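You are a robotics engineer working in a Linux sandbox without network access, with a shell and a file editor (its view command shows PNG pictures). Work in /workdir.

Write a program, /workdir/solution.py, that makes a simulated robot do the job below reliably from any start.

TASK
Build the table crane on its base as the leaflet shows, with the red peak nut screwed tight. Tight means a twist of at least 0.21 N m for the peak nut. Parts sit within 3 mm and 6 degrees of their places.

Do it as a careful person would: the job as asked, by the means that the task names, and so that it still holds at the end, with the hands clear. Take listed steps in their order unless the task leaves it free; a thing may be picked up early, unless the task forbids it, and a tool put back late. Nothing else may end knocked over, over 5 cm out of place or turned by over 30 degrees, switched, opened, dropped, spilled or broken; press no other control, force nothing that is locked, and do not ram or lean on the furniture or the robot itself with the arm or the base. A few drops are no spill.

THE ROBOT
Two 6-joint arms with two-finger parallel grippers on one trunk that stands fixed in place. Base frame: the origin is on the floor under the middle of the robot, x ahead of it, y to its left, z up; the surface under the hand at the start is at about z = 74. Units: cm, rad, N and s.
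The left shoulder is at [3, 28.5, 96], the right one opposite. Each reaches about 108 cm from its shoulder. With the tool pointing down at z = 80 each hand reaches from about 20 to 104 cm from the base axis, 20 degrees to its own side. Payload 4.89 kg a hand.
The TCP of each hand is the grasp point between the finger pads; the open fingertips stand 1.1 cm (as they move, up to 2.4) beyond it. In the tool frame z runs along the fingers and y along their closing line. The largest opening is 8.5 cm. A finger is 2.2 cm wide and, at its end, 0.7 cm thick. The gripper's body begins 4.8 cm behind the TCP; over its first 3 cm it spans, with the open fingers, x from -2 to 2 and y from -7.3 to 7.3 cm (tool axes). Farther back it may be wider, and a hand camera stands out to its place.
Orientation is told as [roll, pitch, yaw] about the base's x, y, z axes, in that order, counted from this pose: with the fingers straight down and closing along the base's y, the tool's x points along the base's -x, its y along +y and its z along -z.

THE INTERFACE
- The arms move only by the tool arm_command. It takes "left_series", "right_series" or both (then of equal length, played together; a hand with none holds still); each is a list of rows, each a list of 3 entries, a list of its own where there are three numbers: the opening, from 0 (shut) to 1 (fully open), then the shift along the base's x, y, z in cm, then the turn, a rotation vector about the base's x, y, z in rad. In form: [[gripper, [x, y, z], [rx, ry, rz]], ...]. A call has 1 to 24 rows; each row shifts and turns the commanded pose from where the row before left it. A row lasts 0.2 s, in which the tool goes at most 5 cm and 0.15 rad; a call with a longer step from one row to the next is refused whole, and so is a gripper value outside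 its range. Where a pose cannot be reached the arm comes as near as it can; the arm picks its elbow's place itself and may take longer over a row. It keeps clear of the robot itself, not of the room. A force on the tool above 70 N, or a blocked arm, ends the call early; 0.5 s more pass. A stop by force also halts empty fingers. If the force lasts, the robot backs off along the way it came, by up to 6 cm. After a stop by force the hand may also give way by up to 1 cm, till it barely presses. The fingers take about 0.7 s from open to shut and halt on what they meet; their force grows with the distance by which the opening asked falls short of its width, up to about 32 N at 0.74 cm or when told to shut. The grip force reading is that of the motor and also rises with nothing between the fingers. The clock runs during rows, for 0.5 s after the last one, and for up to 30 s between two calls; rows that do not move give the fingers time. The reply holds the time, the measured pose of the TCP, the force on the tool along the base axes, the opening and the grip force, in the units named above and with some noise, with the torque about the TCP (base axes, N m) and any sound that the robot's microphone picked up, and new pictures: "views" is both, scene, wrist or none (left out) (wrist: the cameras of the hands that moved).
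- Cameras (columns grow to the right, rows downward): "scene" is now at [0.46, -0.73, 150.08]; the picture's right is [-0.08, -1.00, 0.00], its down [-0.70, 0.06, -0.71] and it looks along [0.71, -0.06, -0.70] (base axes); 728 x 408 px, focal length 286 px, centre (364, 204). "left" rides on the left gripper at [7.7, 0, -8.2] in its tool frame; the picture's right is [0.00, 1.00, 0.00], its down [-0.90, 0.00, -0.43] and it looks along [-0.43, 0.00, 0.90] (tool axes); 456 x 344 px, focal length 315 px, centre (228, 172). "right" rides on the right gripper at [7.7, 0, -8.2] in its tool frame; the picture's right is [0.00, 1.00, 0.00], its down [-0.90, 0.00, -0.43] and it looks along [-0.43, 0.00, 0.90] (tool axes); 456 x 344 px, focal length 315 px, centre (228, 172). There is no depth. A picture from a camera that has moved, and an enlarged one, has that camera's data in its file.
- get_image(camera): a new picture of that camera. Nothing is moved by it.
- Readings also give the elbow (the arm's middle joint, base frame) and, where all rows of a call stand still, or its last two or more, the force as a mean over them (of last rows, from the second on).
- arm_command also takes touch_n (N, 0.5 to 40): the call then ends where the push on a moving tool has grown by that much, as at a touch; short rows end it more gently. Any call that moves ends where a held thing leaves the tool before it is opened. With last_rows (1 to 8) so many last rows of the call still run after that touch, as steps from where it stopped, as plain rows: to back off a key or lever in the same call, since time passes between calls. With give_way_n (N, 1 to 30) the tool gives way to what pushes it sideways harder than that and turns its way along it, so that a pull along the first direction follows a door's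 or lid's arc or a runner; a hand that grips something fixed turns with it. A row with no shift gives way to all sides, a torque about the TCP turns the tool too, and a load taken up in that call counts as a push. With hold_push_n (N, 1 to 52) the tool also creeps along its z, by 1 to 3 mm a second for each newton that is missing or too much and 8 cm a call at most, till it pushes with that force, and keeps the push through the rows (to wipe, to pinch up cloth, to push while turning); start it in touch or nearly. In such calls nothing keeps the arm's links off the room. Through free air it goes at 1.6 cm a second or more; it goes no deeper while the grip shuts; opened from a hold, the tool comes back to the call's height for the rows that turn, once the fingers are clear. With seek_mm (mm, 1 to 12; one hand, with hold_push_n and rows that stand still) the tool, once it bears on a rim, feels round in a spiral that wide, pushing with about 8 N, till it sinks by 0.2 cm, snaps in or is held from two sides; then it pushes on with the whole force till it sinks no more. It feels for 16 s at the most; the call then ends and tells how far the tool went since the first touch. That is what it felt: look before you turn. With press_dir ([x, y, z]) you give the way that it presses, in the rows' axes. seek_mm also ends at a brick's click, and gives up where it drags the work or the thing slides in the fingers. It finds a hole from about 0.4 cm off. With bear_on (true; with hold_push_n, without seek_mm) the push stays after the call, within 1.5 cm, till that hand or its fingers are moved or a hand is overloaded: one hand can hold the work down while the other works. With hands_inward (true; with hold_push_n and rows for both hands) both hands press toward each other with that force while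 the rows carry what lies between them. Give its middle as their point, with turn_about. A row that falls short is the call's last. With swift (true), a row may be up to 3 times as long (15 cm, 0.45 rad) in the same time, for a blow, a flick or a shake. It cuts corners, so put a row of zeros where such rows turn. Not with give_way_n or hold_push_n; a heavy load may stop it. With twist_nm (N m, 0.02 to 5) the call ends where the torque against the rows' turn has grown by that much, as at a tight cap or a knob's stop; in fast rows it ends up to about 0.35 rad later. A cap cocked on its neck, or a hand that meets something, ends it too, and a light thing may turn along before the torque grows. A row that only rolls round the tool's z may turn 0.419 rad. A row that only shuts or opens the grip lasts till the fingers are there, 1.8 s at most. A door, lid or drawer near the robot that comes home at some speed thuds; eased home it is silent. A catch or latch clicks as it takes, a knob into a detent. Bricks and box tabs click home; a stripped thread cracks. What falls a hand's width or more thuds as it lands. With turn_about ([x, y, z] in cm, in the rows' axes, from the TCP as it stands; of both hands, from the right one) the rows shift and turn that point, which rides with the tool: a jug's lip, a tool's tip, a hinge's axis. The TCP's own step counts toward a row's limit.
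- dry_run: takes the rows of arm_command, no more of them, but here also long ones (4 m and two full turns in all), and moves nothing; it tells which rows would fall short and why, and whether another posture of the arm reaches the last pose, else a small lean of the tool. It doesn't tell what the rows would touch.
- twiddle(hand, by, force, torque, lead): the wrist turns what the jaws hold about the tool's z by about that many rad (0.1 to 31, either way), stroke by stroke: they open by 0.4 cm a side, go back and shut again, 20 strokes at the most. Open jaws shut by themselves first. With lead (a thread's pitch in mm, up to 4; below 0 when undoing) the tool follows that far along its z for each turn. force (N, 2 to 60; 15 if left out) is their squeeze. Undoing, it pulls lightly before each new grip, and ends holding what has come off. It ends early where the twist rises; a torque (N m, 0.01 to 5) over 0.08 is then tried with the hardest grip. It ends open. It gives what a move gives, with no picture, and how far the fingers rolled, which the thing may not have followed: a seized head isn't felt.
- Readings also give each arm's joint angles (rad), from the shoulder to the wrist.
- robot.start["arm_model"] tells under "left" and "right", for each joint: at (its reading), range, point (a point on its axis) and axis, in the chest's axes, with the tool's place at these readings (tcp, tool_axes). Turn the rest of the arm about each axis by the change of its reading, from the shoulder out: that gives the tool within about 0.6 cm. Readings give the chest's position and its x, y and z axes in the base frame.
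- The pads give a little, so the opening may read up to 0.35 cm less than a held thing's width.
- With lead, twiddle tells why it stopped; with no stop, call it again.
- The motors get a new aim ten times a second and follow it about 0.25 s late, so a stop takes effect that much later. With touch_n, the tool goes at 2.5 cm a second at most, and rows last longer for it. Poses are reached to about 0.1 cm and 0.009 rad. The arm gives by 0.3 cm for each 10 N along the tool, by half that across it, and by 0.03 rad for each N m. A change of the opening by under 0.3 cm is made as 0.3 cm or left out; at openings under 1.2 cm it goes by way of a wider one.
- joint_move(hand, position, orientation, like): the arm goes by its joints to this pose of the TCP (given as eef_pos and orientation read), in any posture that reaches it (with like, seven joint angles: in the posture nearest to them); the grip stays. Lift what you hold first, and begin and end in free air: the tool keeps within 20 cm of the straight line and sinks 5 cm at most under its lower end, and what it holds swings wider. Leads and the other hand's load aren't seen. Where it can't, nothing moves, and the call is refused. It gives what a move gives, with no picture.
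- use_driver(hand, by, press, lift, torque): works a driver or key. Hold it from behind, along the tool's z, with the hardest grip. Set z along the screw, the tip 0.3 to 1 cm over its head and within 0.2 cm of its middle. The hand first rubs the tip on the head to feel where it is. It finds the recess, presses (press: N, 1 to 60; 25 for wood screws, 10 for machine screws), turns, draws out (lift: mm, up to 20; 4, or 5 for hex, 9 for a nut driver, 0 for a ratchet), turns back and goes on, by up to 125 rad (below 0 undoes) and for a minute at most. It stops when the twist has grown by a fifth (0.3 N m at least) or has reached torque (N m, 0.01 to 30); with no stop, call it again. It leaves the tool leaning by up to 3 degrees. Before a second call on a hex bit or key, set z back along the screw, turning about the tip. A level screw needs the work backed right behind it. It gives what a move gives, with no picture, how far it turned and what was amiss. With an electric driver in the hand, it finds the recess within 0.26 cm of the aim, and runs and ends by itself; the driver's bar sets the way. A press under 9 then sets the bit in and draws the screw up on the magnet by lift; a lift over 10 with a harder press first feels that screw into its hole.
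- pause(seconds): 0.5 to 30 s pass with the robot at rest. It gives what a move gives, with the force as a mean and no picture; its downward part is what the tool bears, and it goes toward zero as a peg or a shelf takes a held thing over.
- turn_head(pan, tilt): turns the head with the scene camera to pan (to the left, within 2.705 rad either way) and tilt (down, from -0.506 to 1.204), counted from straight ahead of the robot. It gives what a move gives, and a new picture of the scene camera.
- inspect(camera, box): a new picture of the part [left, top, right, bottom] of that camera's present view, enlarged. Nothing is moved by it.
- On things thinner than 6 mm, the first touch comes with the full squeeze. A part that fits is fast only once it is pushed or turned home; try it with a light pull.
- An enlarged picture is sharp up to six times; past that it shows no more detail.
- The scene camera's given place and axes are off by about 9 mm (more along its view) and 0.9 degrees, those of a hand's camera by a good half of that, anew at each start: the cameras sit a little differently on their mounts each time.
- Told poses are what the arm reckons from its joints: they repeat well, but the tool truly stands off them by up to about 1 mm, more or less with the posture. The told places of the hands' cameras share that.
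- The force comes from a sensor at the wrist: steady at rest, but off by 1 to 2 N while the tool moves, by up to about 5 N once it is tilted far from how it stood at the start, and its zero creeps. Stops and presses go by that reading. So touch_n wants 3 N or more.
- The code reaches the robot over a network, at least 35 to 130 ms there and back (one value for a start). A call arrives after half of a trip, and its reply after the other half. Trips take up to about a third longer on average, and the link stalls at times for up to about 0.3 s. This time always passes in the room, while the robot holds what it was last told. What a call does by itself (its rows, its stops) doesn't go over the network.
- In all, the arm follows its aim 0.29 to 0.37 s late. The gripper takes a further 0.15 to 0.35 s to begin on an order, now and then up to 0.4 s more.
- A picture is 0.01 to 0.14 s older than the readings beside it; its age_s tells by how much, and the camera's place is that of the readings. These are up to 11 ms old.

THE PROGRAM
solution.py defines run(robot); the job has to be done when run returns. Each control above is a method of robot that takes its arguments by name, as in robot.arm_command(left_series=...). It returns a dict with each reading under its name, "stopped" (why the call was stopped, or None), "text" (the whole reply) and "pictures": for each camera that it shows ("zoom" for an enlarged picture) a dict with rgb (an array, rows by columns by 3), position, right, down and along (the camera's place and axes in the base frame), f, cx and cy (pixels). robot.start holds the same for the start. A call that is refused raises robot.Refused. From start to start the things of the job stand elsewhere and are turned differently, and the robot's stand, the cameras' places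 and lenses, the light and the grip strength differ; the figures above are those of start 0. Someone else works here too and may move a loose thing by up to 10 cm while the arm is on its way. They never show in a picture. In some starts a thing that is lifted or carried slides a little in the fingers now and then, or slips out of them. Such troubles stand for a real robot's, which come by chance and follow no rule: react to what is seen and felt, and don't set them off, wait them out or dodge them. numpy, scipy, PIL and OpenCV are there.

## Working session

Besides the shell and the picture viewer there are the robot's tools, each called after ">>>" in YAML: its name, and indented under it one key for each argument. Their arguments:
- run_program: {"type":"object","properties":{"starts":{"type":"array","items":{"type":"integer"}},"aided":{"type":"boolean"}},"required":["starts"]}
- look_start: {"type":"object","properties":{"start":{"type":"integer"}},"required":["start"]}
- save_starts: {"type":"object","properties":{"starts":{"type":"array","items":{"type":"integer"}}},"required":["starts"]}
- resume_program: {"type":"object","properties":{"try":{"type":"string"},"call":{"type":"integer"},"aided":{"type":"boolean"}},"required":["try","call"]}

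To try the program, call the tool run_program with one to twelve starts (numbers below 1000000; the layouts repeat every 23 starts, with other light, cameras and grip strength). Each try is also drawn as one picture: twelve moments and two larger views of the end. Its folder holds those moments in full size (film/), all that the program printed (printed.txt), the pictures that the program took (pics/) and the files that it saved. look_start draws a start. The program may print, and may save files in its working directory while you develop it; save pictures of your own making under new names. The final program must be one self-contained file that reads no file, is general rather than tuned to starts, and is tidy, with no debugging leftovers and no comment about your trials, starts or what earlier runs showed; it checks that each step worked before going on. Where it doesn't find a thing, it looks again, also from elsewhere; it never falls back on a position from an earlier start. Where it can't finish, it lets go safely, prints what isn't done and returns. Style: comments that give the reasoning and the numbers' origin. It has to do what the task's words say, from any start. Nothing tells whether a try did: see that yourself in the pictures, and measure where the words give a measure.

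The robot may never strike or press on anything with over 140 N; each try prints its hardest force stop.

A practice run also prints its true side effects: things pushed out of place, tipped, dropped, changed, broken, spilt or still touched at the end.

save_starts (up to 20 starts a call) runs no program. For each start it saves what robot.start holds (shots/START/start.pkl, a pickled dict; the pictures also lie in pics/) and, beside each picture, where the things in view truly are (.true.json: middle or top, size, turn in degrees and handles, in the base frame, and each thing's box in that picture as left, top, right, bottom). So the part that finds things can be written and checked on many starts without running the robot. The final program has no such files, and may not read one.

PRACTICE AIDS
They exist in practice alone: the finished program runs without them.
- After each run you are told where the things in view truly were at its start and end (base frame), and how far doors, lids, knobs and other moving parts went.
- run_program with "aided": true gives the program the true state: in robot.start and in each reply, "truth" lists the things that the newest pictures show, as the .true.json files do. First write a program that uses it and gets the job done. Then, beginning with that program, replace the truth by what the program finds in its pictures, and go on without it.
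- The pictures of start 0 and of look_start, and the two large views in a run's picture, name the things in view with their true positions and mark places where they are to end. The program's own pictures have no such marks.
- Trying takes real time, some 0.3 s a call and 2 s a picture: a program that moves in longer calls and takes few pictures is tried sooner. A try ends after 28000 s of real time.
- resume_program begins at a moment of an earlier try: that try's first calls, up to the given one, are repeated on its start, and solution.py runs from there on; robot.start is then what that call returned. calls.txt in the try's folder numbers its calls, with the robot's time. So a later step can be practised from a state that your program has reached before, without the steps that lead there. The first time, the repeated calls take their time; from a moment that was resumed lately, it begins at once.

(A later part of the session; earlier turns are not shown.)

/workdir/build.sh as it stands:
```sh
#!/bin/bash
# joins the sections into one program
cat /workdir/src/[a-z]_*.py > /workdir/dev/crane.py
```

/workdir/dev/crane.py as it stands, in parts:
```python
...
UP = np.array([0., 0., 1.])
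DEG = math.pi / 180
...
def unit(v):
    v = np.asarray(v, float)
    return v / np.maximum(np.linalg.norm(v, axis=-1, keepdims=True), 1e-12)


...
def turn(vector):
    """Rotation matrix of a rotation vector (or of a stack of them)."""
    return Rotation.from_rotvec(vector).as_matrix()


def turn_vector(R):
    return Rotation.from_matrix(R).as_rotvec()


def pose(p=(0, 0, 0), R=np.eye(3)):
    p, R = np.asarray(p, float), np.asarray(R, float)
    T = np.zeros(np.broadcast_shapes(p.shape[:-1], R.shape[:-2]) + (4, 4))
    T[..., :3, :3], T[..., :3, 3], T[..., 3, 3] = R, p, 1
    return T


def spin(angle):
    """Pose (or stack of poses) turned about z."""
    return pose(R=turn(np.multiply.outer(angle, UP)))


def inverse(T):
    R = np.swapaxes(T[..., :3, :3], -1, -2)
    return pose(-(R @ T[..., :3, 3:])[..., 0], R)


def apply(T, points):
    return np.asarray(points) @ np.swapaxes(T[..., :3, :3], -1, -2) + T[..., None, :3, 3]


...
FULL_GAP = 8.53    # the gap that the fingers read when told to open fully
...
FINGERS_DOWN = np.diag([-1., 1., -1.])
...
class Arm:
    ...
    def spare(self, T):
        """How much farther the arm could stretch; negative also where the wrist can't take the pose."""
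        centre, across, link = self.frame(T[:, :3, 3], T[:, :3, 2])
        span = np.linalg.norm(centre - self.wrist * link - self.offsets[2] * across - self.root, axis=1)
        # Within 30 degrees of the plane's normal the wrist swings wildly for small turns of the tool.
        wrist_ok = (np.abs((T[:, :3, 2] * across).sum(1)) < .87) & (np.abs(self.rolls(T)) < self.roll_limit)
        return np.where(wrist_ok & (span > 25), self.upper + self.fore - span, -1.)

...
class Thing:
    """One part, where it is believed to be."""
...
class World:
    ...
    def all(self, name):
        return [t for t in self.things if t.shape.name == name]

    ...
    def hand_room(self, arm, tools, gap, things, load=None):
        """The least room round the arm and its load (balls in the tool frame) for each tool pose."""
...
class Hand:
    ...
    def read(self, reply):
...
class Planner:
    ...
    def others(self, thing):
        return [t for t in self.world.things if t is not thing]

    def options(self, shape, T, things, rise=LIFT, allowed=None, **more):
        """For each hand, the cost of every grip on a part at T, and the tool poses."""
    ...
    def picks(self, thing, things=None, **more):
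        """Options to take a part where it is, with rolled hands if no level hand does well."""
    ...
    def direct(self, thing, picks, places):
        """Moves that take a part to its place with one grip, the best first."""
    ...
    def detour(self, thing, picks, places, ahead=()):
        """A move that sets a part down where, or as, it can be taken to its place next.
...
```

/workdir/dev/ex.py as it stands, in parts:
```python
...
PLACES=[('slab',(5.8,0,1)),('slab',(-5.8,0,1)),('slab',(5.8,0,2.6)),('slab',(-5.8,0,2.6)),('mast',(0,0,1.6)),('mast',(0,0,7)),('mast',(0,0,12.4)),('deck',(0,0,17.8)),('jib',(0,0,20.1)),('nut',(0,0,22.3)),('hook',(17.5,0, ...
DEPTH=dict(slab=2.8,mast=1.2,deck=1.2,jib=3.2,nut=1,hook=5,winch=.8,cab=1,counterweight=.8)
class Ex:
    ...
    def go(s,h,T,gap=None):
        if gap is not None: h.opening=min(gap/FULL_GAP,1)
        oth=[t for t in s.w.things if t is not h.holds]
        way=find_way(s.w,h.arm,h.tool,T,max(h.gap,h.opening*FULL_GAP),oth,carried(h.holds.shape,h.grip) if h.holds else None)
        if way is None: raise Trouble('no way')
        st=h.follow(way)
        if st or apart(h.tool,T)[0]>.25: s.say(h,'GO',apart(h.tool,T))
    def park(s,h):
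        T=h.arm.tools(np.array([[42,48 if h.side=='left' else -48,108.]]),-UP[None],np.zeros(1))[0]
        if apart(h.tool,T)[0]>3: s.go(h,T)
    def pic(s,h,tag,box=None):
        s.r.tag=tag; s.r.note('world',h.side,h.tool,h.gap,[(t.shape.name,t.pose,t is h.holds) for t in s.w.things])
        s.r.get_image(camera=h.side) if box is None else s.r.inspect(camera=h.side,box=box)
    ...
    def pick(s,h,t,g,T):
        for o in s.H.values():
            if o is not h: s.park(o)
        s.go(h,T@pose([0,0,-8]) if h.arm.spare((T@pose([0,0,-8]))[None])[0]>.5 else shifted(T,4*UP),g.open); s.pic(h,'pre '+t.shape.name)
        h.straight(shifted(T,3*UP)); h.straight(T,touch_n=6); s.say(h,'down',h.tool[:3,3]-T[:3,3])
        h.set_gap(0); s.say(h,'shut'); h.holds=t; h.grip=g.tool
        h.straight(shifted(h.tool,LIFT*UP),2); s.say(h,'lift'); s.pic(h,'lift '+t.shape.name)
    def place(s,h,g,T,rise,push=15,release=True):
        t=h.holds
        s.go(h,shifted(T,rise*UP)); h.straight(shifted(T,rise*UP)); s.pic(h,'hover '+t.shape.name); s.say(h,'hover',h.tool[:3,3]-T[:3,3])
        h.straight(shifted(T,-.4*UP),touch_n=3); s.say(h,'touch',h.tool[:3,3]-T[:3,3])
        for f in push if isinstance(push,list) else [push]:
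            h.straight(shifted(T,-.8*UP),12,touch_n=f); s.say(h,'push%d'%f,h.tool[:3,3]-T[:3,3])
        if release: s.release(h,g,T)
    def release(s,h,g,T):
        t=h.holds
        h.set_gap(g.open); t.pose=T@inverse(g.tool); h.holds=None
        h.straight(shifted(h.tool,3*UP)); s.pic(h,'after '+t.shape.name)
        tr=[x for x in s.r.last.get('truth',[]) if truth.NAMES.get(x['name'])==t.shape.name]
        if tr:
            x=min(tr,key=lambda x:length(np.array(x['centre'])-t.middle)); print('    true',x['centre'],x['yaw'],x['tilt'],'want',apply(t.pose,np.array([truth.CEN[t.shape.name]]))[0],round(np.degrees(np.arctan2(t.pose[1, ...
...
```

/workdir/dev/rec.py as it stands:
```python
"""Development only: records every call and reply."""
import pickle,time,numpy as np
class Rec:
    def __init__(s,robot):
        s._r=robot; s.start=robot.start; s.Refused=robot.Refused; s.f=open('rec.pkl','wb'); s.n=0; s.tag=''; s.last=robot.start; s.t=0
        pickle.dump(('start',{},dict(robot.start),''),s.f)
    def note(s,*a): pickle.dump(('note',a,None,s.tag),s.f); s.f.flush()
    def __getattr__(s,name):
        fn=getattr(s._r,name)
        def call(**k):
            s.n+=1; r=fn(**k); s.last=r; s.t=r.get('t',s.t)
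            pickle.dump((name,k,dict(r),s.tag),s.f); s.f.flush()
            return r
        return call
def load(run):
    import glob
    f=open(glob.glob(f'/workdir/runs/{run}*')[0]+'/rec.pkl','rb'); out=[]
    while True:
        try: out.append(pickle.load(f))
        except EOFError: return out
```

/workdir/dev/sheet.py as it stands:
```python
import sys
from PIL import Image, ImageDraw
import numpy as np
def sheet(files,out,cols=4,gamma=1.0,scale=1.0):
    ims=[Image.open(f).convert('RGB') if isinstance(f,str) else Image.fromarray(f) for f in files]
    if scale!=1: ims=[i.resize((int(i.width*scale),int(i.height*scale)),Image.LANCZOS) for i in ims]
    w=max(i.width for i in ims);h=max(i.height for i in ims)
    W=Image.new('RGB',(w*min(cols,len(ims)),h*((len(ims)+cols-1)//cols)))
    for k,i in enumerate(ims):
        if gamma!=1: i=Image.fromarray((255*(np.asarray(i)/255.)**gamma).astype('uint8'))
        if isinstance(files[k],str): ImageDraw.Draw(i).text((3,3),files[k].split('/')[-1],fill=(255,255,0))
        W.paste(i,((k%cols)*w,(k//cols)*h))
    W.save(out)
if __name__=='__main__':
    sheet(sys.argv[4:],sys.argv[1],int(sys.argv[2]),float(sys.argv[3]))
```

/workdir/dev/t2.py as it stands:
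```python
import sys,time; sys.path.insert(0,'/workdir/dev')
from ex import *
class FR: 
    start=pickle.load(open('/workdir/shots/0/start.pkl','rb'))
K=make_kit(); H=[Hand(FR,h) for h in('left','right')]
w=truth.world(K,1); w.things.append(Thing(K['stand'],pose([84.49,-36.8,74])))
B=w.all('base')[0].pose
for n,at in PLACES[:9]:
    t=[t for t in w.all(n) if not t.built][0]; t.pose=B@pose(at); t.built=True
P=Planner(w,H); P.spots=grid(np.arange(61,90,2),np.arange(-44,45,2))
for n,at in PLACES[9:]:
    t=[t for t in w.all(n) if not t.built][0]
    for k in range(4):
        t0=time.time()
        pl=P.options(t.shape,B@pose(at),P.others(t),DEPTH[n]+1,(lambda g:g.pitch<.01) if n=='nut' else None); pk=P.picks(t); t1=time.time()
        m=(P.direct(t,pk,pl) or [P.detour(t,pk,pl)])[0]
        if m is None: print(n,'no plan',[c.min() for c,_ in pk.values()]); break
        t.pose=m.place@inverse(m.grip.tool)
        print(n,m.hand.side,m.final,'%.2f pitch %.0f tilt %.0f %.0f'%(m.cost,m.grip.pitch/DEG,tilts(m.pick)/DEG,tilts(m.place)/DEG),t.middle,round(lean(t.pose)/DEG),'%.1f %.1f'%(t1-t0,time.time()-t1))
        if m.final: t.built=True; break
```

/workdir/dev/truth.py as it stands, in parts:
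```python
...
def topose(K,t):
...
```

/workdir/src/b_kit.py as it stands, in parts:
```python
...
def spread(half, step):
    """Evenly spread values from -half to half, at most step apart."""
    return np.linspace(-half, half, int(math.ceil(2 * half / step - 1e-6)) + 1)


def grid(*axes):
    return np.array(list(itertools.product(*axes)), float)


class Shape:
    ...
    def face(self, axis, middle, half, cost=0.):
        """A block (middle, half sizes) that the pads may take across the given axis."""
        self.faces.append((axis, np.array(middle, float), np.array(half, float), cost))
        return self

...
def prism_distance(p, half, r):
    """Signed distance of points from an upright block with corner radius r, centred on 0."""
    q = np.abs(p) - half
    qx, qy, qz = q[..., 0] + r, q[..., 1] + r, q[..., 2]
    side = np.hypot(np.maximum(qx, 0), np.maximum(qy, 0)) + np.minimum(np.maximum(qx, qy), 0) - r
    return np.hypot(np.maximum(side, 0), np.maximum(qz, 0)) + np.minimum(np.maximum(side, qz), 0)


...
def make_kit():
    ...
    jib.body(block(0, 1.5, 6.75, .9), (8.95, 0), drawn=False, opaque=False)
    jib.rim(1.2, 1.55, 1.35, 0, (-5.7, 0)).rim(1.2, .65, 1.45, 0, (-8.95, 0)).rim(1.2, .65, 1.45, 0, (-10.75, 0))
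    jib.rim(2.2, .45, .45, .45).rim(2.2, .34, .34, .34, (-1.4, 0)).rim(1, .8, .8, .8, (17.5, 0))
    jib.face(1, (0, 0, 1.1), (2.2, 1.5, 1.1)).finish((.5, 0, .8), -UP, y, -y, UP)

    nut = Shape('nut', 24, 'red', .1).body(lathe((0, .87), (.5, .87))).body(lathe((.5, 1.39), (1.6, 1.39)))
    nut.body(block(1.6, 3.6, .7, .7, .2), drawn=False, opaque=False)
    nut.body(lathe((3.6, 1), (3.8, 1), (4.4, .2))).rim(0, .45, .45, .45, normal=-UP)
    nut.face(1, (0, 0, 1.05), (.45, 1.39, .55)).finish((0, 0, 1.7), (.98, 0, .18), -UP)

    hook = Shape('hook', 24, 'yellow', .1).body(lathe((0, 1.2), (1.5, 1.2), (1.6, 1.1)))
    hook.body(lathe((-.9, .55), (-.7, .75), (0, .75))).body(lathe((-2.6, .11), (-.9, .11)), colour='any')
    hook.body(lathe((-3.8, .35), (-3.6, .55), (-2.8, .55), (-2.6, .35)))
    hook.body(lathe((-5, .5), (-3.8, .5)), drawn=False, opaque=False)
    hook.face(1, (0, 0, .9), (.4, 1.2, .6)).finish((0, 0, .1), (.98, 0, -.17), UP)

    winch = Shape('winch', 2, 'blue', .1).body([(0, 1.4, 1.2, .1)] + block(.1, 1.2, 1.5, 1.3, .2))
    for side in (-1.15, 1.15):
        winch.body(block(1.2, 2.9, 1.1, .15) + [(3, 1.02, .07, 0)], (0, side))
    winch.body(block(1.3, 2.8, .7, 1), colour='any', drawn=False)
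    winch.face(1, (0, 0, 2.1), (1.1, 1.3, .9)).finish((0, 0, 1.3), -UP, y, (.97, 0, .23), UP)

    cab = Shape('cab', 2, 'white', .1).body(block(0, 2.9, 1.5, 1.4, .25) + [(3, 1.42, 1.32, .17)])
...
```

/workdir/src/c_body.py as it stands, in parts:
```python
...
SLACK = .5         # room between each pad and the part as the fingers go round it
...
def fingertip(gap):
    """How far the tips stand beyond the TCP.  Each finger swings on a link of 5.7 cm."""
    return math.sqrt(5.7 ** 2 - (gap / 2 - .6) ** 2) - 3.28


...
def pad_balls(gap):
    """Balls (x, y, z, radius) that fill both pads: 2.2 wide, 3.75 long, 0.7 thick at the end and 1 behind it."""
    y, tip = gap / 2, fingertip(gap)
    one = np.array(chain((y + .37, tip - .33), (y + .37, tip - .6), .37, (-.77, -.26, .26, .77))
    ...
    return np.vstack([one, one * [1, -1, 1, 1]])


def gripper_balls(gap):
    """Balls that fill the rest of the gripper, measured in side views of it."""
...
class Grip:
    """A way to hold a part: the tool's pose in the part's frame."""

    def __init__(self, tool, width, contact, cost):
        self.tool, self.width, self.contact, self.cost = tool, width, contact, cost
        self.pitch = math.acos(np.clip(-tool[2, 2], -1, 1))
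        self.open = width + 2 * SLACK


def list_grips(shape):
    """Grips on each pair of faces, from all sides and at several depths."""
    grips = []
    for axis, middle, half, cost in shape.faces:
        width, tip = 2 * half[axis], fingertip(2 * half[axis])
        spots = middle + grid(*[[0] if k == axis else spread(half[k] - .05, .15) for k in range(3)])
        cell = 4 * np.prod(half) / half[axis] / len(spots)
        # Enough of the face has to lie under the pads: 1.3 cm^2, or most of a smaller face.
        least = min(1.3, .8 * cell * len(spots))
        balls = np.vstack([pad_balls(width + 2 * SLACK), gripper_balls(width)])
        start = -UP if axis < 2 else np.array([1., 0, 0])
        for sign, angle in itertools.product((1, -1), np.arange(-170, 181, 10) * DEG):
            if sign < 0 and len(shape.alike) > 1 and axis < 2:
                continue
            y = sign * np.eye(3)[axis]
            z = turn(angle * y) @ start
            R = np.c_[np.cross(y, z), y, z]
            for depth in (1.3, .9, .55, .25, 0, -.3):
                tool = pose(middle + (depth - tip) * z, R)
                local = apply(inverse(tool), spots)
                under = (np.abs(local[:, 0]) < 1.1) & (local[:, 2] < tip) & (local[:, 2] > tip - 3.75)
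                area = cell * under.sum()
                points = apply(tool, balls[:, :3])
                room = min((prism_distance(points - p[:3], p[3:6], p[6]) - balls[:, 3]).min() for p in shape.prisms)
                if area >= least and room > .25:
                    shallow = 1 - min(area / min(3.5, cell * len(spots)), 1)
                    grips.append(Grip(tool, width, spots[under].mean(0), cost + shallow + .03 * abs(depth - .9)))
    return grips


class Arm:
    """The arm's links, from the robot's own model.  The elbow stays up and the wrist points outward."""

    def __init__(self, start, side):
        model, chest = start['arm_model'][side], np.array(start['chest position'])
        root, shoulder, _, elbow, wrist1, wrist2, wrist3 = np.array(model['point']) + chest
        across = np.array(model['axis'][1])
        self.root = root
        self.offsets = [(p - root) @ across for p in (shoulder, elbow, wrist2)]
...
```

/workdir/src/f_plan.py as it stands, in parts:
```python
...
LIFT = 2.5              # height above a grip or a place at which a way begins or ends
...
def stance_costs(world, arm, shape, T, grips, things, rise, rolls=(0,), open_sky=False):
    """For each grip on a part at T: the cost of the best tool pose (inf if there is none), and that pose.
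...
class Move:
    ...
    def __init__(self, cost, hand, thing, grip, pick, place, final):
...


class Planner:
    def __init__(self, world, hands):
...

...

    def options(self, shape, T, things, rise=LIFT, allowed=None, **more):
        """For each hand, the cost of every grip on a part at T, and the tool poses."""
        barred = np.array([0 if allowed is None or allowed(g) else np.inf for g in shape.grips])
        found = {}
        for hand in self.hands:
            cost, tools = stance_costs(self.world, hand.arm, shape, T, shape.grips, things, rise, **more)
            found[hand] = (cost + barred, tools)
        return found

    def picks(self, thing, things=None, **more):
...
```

```bash
cd /workdir/src && python3 - <<'E'
s=open('c_body.py').read()
a=s.index("def list_grips"); b=s.index("class Arm:")
s=s[:a]+'''def list_grips(shape):
    """Grips on each pair of faces, from all sides and at several depths."""
    grips = []
    for axis, middle, half, cost in shape.faces:
        width, tip = 2 * half[axis], fingertip(2 * half[axis])
        spots = middle + grid(*[[0] if k == axis else spread(half[k] - .05, .12) for k in range(3)])
        # A good grip has 3.5 cm^2 of the face under the pads, or all of a smaller one.
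        size = 4 * np.prod(half) / half[axis]
        enough = min(3.5 / size, 1)
        balls = np.vstack([pad_balls(width + 2 * SLACK), gripper_balls(width)])
        start = -UP if axis < 2 else np.array([1., 0, 0])
        # A half turn of the part stands in for a half turn of the hand.
        signs = (1,) if len(shape.alike) > 1 and axis < 2 else (1, -1)
        for sign, angle in itertools.product(signs, np.arange(-170, 181, 10) * DEG):
            y = sign * np.eye(3)[axis]
            z = turn(angle * y) @ start
            R = np.c_[np.cross(y, z), y, z]
            # The small round parts need the pads off centre, to keep their corners off the table when tilted.
            slides = (0, -.35, .35) if shape.round and 25 * DEG < abs(angle) < 65 * DEG else (0,)
            for depth, slide in itertools.product((1.3, .9, .55, .25, 0, -.3), slides):
                tool = pose(middle + R @ [slide, 0, depth - tip], R)
                local = apply(inverse(tool), spots)
                under = (np.abs(local[:, 0]) < 1.1) & (local[:, 2] < tip) & (local[:, 2] > tip - 3.75)
                share = min(under.mean() / enough, 1)
                if share < (.7 if size < 1.3 else .37):
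                    continue
                points = apply(tool, balls[:, :3])
                if min((prism_distance(points - p[:3], p[3:6], p[6]) - balls[:, 3]).min() for p in shape.prisms) > .25:
                    grips.append(Grip(tool, width, cost + 1 - share + .05 * abs(depth - .9) + .1 * abs(slide)))
    return grips


'''+s[b:]
s=s.replace("""    def __init__(self, tool, width, contact, cost):
        self.tool, self.width, self.contact, self.cost = tool, width, contact, cost""","""    def __init__(self, tool, width, cost):
        self.tool, self.width, self.cost = tool, width, cost""")
open('c_body.py','w').write(s)
s=open('b_kit.py').read()
s=s.replace("(.45, 1.39, .55)","(.3, 1.39, .55)").replace("hook.face(1, (0, 0, .9), (.4, 1.2, .6))","hook.face(1, (0, 0, .95), (.3, 1.2, .53))")
open('b_kit.py','w').write(s)
s=open('f_plan.py').read()
s=s.replace("""        barred = np.array([0 if allowed is None or allowed(g) else np.inf for g in shape.grips])
        found = {}
        for hand in self.hands:
            cost, tools = stance_costs(self.world, hand.arm, shape, T, shape.grips, things, rise, **more)
            found[hand] = (cost + barred, tools)
        return found
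""","""        ks = [k for k, g in enumerate(shape.grips) if g.pitch <= pitch]
        found = {}
        for hand in self.hands:
            cost, tools = np.full(len(shape.grips), np.inf), np.zeros((len(shape.grips), 4, 4))
            cost[ks], tools[ks] = stance_costs(self.world, hand.arm, shape, T, [shape.grips[k] for k in ks], things, rise, **more)
            found[hand] = (cost, tools)
        return found
""").replace("rise=LIFT, allowed=None, **more","rise=LIFT, pitch=math.pi, **more")
open('f_plan.py','w').write(s)
E
cd .. && ./build.sh && sed -i "s/(lambda g:g.pitch<.01) if n=='nut' else None/.01 if n=='nut' else 4/" dev/t2.py && python3 dev/t2.py
```

```text
nut right False 1.60 pitch 60 tilt 40 60 [ 73.  -28.   75.7] 0 0.1 1.1
nut right True 0.06 pitch 0 tilt 0 0 [82.5 -6.6 98. ] 0 0.6 0.0
hook right True 1.18 pitch 40 tilt 40 40 [ 85.84 -23.78  95.2 ] 0 0.6 0.0
winch left True 0.28 pitch 10 tilt 10 10 [81.41 -1.   95.8 ] 0 0.1 0.0
cab right True 0.56 pitch 0 tilt 0 0 [78.67 -7.34 95.6 ] 0 0.2 0.0
counterweight left True 0.20 pitch 0 tilt 0 0 [80.79  2.19 96.  ] 0 0.2 0.0
counterweight left True 0.20 pitch 0 tilt 0 0 [80.45  3.95 96.  ] 0 0.2 0.0
```

```bash
cd /workdir && cat > solution.py <<'E'
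import sys; sys.path.insert(0,'/workdir/dev')
from ex import *
def extra(r): return ' | '.join(l for l in r['text'].split('\n') if not any(l.strip().startswith(k) for k in('t:','left_','right_','chest','head','right joints','left joints')))
def run(robot):
    x=Ex(robot,1,[84.49,-36.8,74]); w=x.w
    B=w.all('base')[0].pose=pose([82.51,-6.57,74])@spin(-78.93*DEG)
    for n,at in PLACES[:9]:
        t=[t for t in w.all(n) if not t.built][0]; t.pose=B@pose(at); t.built=True
    P=Planner(w,list(x.H.values())); P.spots=grid(np.arange(61,90,2),np.arange(-44,45,2))
    w.all('nut')[0].pose=pose([77.714,-31.249,74])@spin(114.4*DEG-np.arctan2(x.K['nut'].rests[0][1,2],x.K['nut'].rests[0][0,2]))@x.K['nut'].rests[0]
    for n,at in PLACES[9:]:
        t=[t for t in w.all(n) if not t.built][0]
        for k in range(3):
            pl=P.options(t.shape,B@pose(at),P.others(t),DEPTH[n]+1,.01 if n=='nut' else 4); pk=P.picks(t)
            m=(P.direct(t,pk,pl) or [P.detour(t,pk,pl)])[0]; h=m.hand
            print(n,h.side,m.final,'pitch %.0f'%(m.grip.pitch/DEG),m.grip.tool[:3,3])
            x.pick(h,t,m.grip,m.pick)
            if not m.final: x.place(h,m.grip,m.place,LIFT,push=[]); continue
            if n!='nut': x.place(h,m.grip,m.place,DEPTH[n]+1,push=[])
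            else:
                x.place(h,m.grip,m.place,DEPTH[n]+1,push=[],release=False)
                for i in range(6):
                    r=h.read(x.r.twiddle(hand=h.side,by=9.,lead=2.,torque=.25)); print('tw',x.r.n,r['t'],h.tool[:3,3]-m.place[:3,3],r[h.side+'_torque'],h.gap,extra(r)); x.pic(h,'tw')
                    print([ (q['name'],q['centre'],q['yaw'],q['tilt']) for q in x.r.last['truth'] if q['name'] in('peak nut','crane jib')])
                    if r['stopped']: break
                x.release(h,m.grip,m.place)
            t.built=True; break
    x.park(x.H['left']); x.park(x.H['right'])
E
```

```text
(no output)
```

>>> resume_program:
  try: "009_start47"
  call: 141
  aided: true

```text
start 47: the program crashed; ended at 457 s after 46 calls; force stops 0; side effects: crane hook is still touched; picture: runs/010_start47/film.png
truly, at the start (base frame, cm): crane base middle [82.5, -6.6, 75.9], turned -79.0 degrees; ballast slab middle [73.8, 12.7, 74.8], turned -109.0 degrees; ballast slab middle [64.0, 34.2, 74.8], turned -38.0 degrees; ballast slab middle [67.2, -19.9, 74.8], turned 77.0 degrees; ballast slab middle [63.9, 21.6, 74.8], turned 157.0 degrees; mast section middle [65.7, -33.4, 77.3], turned 51.0 degrees; mast section middle [87.6, -47.7, 77.3], turned 172.0 degrees; mast section middle [75.9, -46.3, 77.3], turned -88.0 degrees; slewing deck middle [63.2, -3.9, 76.7], turned 156.0 degrees; crane jib middle [96.8, -8.2, 75.1], turned 94.0 degrees; crane cab middle [87.5, -30.5, 75.5], turned -102.0 degrees; counterweight middle [86.1, 16.3, 75.5], turned -92.0 degrees; counterweight middle [88.7, 6.1, 75.5], turned 165.0 degrees; crane winch middle [79.8, 20.1, 75.5], turned 71.0 degrees; hook block middle [88.7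, -23.9, 74.9], turned -127.0 degrees; peak nut middle [76.8, -29.3, 75.3], turned 114.0 degrees
truly, at the end (base frame, cm): crane base middle [82.5, -6.6, 75.9], turned -79.0 degrees; ballast slab middle [83.6, -12.3, 77.4], turned -79.0 degrees; ballast slab middle [81.4, -0.9, 77.4], turned -79.0 degrees; ballast slab middle [83.6, -12.3, 75.8], turned 101.0 degrees; ballast slab middle [81.4, -0.9, 75.8], turned 101.0 degrees; mast section middle [82.5, -6.6, 89.7], turned 97.0 degrees; mast section middle [82.5, -6.6, 78.9], turned -170.0 degrees; mast section middle [82.5, -6.6, 84.3], turned -82.0 degrees; slewing deck middle [81.2, -6.8, 94.5], turned -83.0 degrees; crane jib middle [83.1, -10.2, 95.2], turned -82.0 degrees; crane cab middle [87.5, -30.5, 75.5], turned -102.0 degrees; counterweight middle [86.1, 16.3, 75.5], turned -92.0 degrees; counterweight middle [88.7, 6.1, 75.5], turned 165.0 degrees; crane winch middle [79.8, 20.1, 75.5], turned 71.0 degrees; hook block middle [78.1, -23.5, 77.4], turned -99.0 degrees; peak nut middle [82.5, -6.6, 98.5], turned -26.0 degrees
 [ 0.2 -0.2  0.4] gap 3.74 
 19  258.7 r shut F [ 0.1 -0.3  0.5] gap 2.73 
 20  260.2 r lift F [ 0.   0.  -0.3] gap 2.73 
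 24  266.5 r hover [0.03 0.07 2.02] F [-0.4  0.1  0.3] gap 2.73 
 25  268.1 r touch [-0.04 -0.04  0.73] F [ 0.3 -0.1  0.8] gap 2.73 stopped in row 2 (right hand): the force
tw 26 299.2 [0.14 0.02 0.63] [-0.06, 0.03, -0.01] 4.13 fingers rolled: 9.006 | strokes: 4
[('crane jib', [82.9, -10.2, 95.1], -84.0, 2), ('peak nut', [82.5, -6.6, 99.1], -145.0, 0)]
tw 28 340.2 [0.17 0.01 0.52] [-0.05, 0.12, -0.01] 4.13 fingers rolled: 9.006 | strokes: 4
[('crane jib', [82.9, -10.2, 95.1], -84.0, 2), ('peak nut', [82.5, -6.6, 98.9], 61.0, 0)]
tw 30 381.1 [ 0.26 -0.03  0.44] [0.04, -0.01, -0.01] 4.13 fingers rolled: 9.006 | strokes: 5
[('crane jib', [83.0, -10.2, 95.1], -83.0, 2), ('peak nut', [82.5, -6.6, 98.7], -94.0, 0)]
tw 32 421.9 [ 0.33 -0.02  0.74] [0.02, 0.05, 0.01] 4.13 fingers rolled: 9.006 | strokes: 5
[('crane jib', [83.0, -10.2, 95.2], -83.0, 1), ('peak nut', [82.5, -6.6, 98.5], 111.0, 0)]
tw 34 438.7 [ 0.16 -0.06  0.82] [-0.03, 0.01, -0.02] 4.13 fingers rolled: 1.815 | strokes: 3 | stopped: the twist at the wrist rose to the torque asked for
[('crane jib', [83.1, -10.2, 95.2], -82.0, 0), ('peak nut', [82.5, -6.6, 98.5], -26.0, 0)]
    true [82.5, -6.6, 98.5] -26.0 0 want [82.51 -6.57 98.5 ] 86
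hook right True pitch 40 [1.11 0.   2.81]
 42  451.9 r down [ 0.01  0.04 -0.03] F [ 0.3  0.7 -0.4] gap 3.43 
 43  453.2 r shut F [ 0.4  0.6 -0.3] gap 2.38 
 44  454.7 r lift F [ 0.2  1.4 -0.7] gap 2.38 
Traceback (most recent call last):
  File "solution.py", line 19, in run
    if n!='nut': x.place(h,m.grip,m.place,DEPTH[n]+1,push=[])
                 ~~~~~~~^^^^^^^^^^^^^^^^^^^^^^^^^^^^^^^^^^^^^
  File "/workdir/dev/ex.py", line 45, in place
    s.go(h,shifted(T,rise*UP)); h.straight(shifted(T,rise*UP)); s.pic(h,'hover '+t.shape.name); s.say(h,'hover',h.tool[:3,3]-T[:3,3])
    ~~~~^^^^^^^^^^^^^^^^^^^^^^
  File "/workdir/dev/ex.py", line 18, in go
    st=h.follow(way)
  File "/workdir/dev/crane.py", line 555, in follow
    stopped = self.rows([rows[i] for i in part], **options)
  File "/workdir/dev/crane.py", line 545, in rows
    raise Dropped('the %s left the fingers' % self.holds.shape.name)
crane.Dropped: the hook left the fingers
```

```bash
cd /workdir && head -16 runs/010*/printed.txt | cut -c1-170; cat > dev/show.py <<'E'
import sys; sys.path.insert(0,'/workdir/dev')
import rec,cv2,numpy as np
from sheet import sheet
def pics(run):
    out=[];n=-1
    for name,k,r,tag in rec.load(run):
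        if name=='note': continue
        n+=1
        if name in('get_image','inspect'):
            for c,P in r['pictures'].items(): out.append((n,tag,P))
    return out
if __name__=='__main__':
    ims=[]
    for n,tag,P in pics(sys.argv[1]):
        if len(sys.argv)>2 and not(int(sys.argv[2])<=n<=int(sys.argv[3])): continue
        if len(sys.argv)>4 and sys.argv[4] not in tag: continue
        im=(255*(P['rgb']/255.)**.8).astype('uint8').copy(); cv2.putText(im,'%d %s'%(n,tag),(3,14),0,.5,(255,0,255),1,cv2.LINE_AA); ims.append(im)
    sheet(ims[:24],'/workdir/pics/o.png',4)
E
python3 dev/show.py 010; python3 - <<'E'
import sys; sys.path.insert(0,'/workdir/dev')
import rec
c=[x for x in rec.load('010') if x[0]!='note']
print(c[-1][2]['stopped'],c[-1][2]['right_eef_pos'],c[-1][2]['right_finger_gap'],c[-1][2]['right_orientation']); 
for r in c[-1][1]['right_series']: print([round(x,2) for x in r[1]],[round(x,2) for x in r[2]])
E
```

```text
nut right False pitch 60 [1.66 0.   2.41]
  4  236.2 r down [ 0.03  0.04 -0.04] F [0.  0.6 0.2] gap 3.71 
  5  237.5 r shut F [-0.3  0.7  0.3] gap 2.81 
  6  239.0 r lift F [ 0.3  1.1 -0.4] gap 2.81 
 10  244.2 r hover [-0.02  0.08  2.52] F [-1.3 -2.1 -0.6] gap 2.81 
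 11  246.4 r touch [ 0.05 -0.03  0.07] F [-1.6 -1.7  0.5] gap 2.81 stopped in row 3 (right hand): the force
    true [73.1, -28.1, 76.2] -76.0 0 want [ 73.  -28.   76.2] -75
nut right True pitch 0 [0.   0.   2.86]
 18  257.2 r down [ 0.   -0.04 -0.02] F [ 0.2 -0.2  0.4] gap 3.74 
 19  258.7 r shut F [ 0.1 -0.3  0.5] gap 2.73 
 20  260.2 r lift F [ 0.   0.  -0.3] gap 2.73 
 24  266.5 r hover [0.03 0.07 2.02] F [-0.4  0.1  0.3] gap 2.73 
 25  268.1 r touch [-0.04 -0.04  0.73] F [ 0.3 -0.1  0.8] gap 2.73 stopped in row 2 (right hand): the force
tw 26 299.2 [0.14 0.02 0.63] [-0.06, 0.03, -0.01] 4.13 fingers rolled: 9.006 | strokes: 4
[('crane jib', [82.9, -10.2, 95.1], -84.0, 2), ('peak nut', [82.5, -6.6, 99.1], -145.0, 0)]
tw 28 340.2 [0.17 0.01 0.52] [-0.05, 0.12, -0.01] 4.13 fingers rolled: 9.006 | strokes: 4
stopped in row 5 (right hand): the held thing left the tool; the commanded pose is now the measured one [76.38, -23.89, 80.91] 0.0 [0.009, -0.7, -0.616]
[-1.14, -0.32, 0.05] [0.0, -0.0, -0.0]
[-3.26, -0.92, 0.15] [0.0, -0.0, -0.0]
[-3.26, -0.92, 0.15] [0.0, -0.0, -0.0]
[-1.14, -0.32, 0.05] [0.0, -0.0, -0.0]
[0.0, 0.0, 1.47] [0.0, 0.0, -0.0]
[0.0, 0.0, 4.21] [-0.0, -0.0, -0.0]
[0.0, 0.0, 4.21] [0.0, 0.0, 0.0]
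[0.0, 0.0, 4.21] [-0.0, -0.0, -0.0]
[0.0, 0.0, 4.21] [0.0, 0.0, 0.0]
[0.0, 0.0, 4.21] [0.0, -0.0, 0.0]
[0.0, 0.0, 4.21] [-0.0, -0.0, -0.0]
[0.0, 0.0, 1.47] [0.0, 0.0, 0.0]
[0.4, -0.04, 0.0] [0.05, 0.01, -0.01]
[1.05, -0.1, 0.0] [0.13, 0.04, -0.02]
[0.93, -0.09, 0.0] [0.13, 0.05, -0.02]
```

View /workdir/pics/o.png

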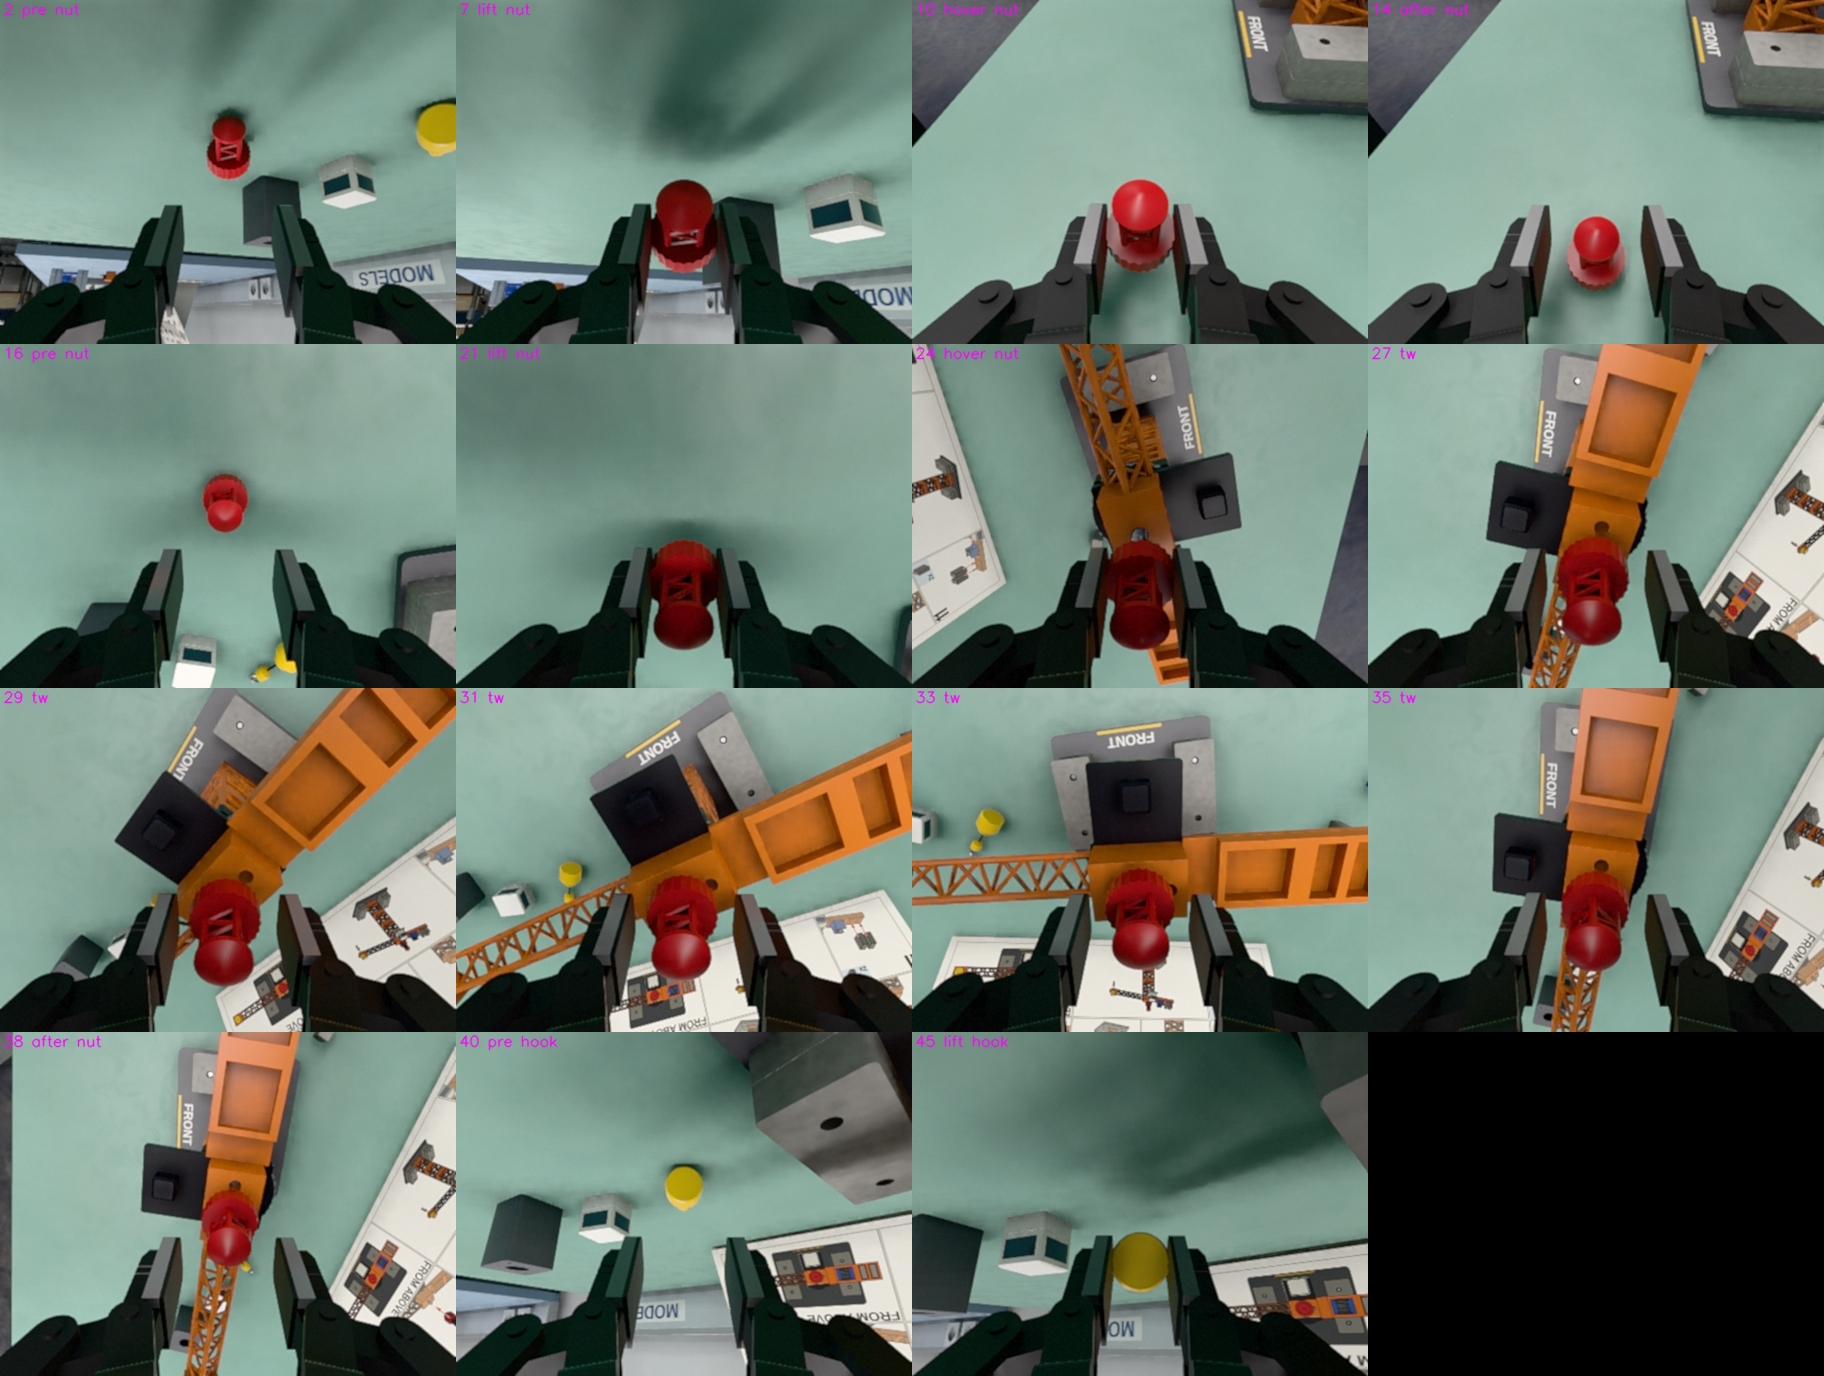

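View /workdir/runs/010_start47/film.png

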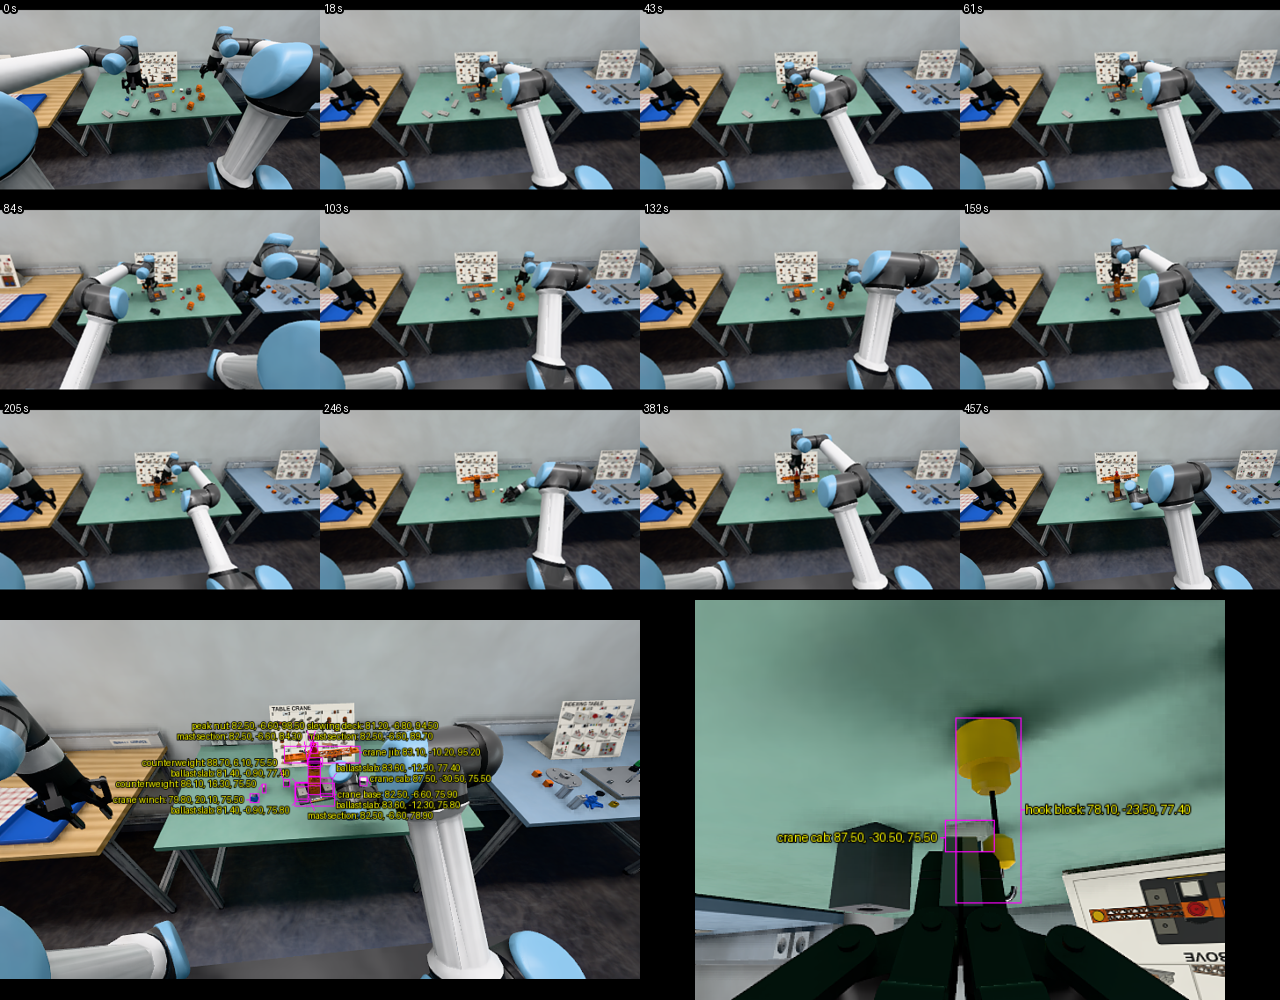

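```bash
cd /workdir
cat > solution.py <<'E'
import sys; sys.path.insert(0,'/workdir/dev')
from ex import *
MOUNT=pose([7.7,0,-8.15],turn([-0.3492,-0.3489,1.5423]))
def viewpoint(w,h,X,dist,like):
    zs=[-UP]+[np.array([np.sin(t)*np.cos(a),np.sin(t)*np.sin(a),-np.cos(t)]) for t in(15*DEG,30*DEG,45*DEG) for a in np.arange(8)*45*DEG]
    z=np.repeat(zs,13,0); roll=np.tile(np.linspace(-2.7,2.7,13),len(zs))
    T=h.arm.tools(X-10*z,z,roll); aim=apply(MOUNT,dist*unit([[0,-.08,1]]))[0]
    T[:,:3,3]=X-T[:,:3,:3]@aim
    ok=(h.arm.spare(T)>1)&(w.hand_room(h.arm,T,FULL_GAP,w.things)>2)
    c=np.linalg.norm(turn_vector(T[:,:3,:3]@like.T),axis=1)+100*~ok
    return T[c.argmin()]
def run(robot):
    class R: pass
    x=Ex(robot,0,[200,0,74]); w=x.w
    w.things=[Thing(x.K[n],T) for n,T in [truth.topose(x.K,t) for t in {tuple(t['centre']):t for t in robot.start['truth']}.values()]]
    x.park(x.H['right'])
    for side,sg in(('left',1),('right',-1)):
        h=x.H[side]
        for (px,py,pz,tilt) in[(64,36,108,-12),(80,36,106,0),(76,6,106,0),(64,6,108,-12)]:
            T=pose([px,sg*py,pz],turn([0,-tilt*DEG,0])@FINGERS_DOWN); x.go(h,T); x.pic(h,'survey')
        B=w.all('base')[0].pose[:3,3]+1.5*UP
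        for roll,tilt,d in[(0,0,30),(1.5,0,24),(0,35,24),(-1.5,0,24)]:
            out=unit((B-h.arm.root)*[1,1,0]); z=np.sin(tilt*DEG)*out-np.cos(tilt*DEG)*UP
            x.go(h,viewpoint(w,h,B,d,h.arm.tools(B[None],z[None],np.array([roll]))[0,:3,:3])); x.pic(h,'cal')
        if side=='left': x.park(h)
E
```

```text
(no output)
```

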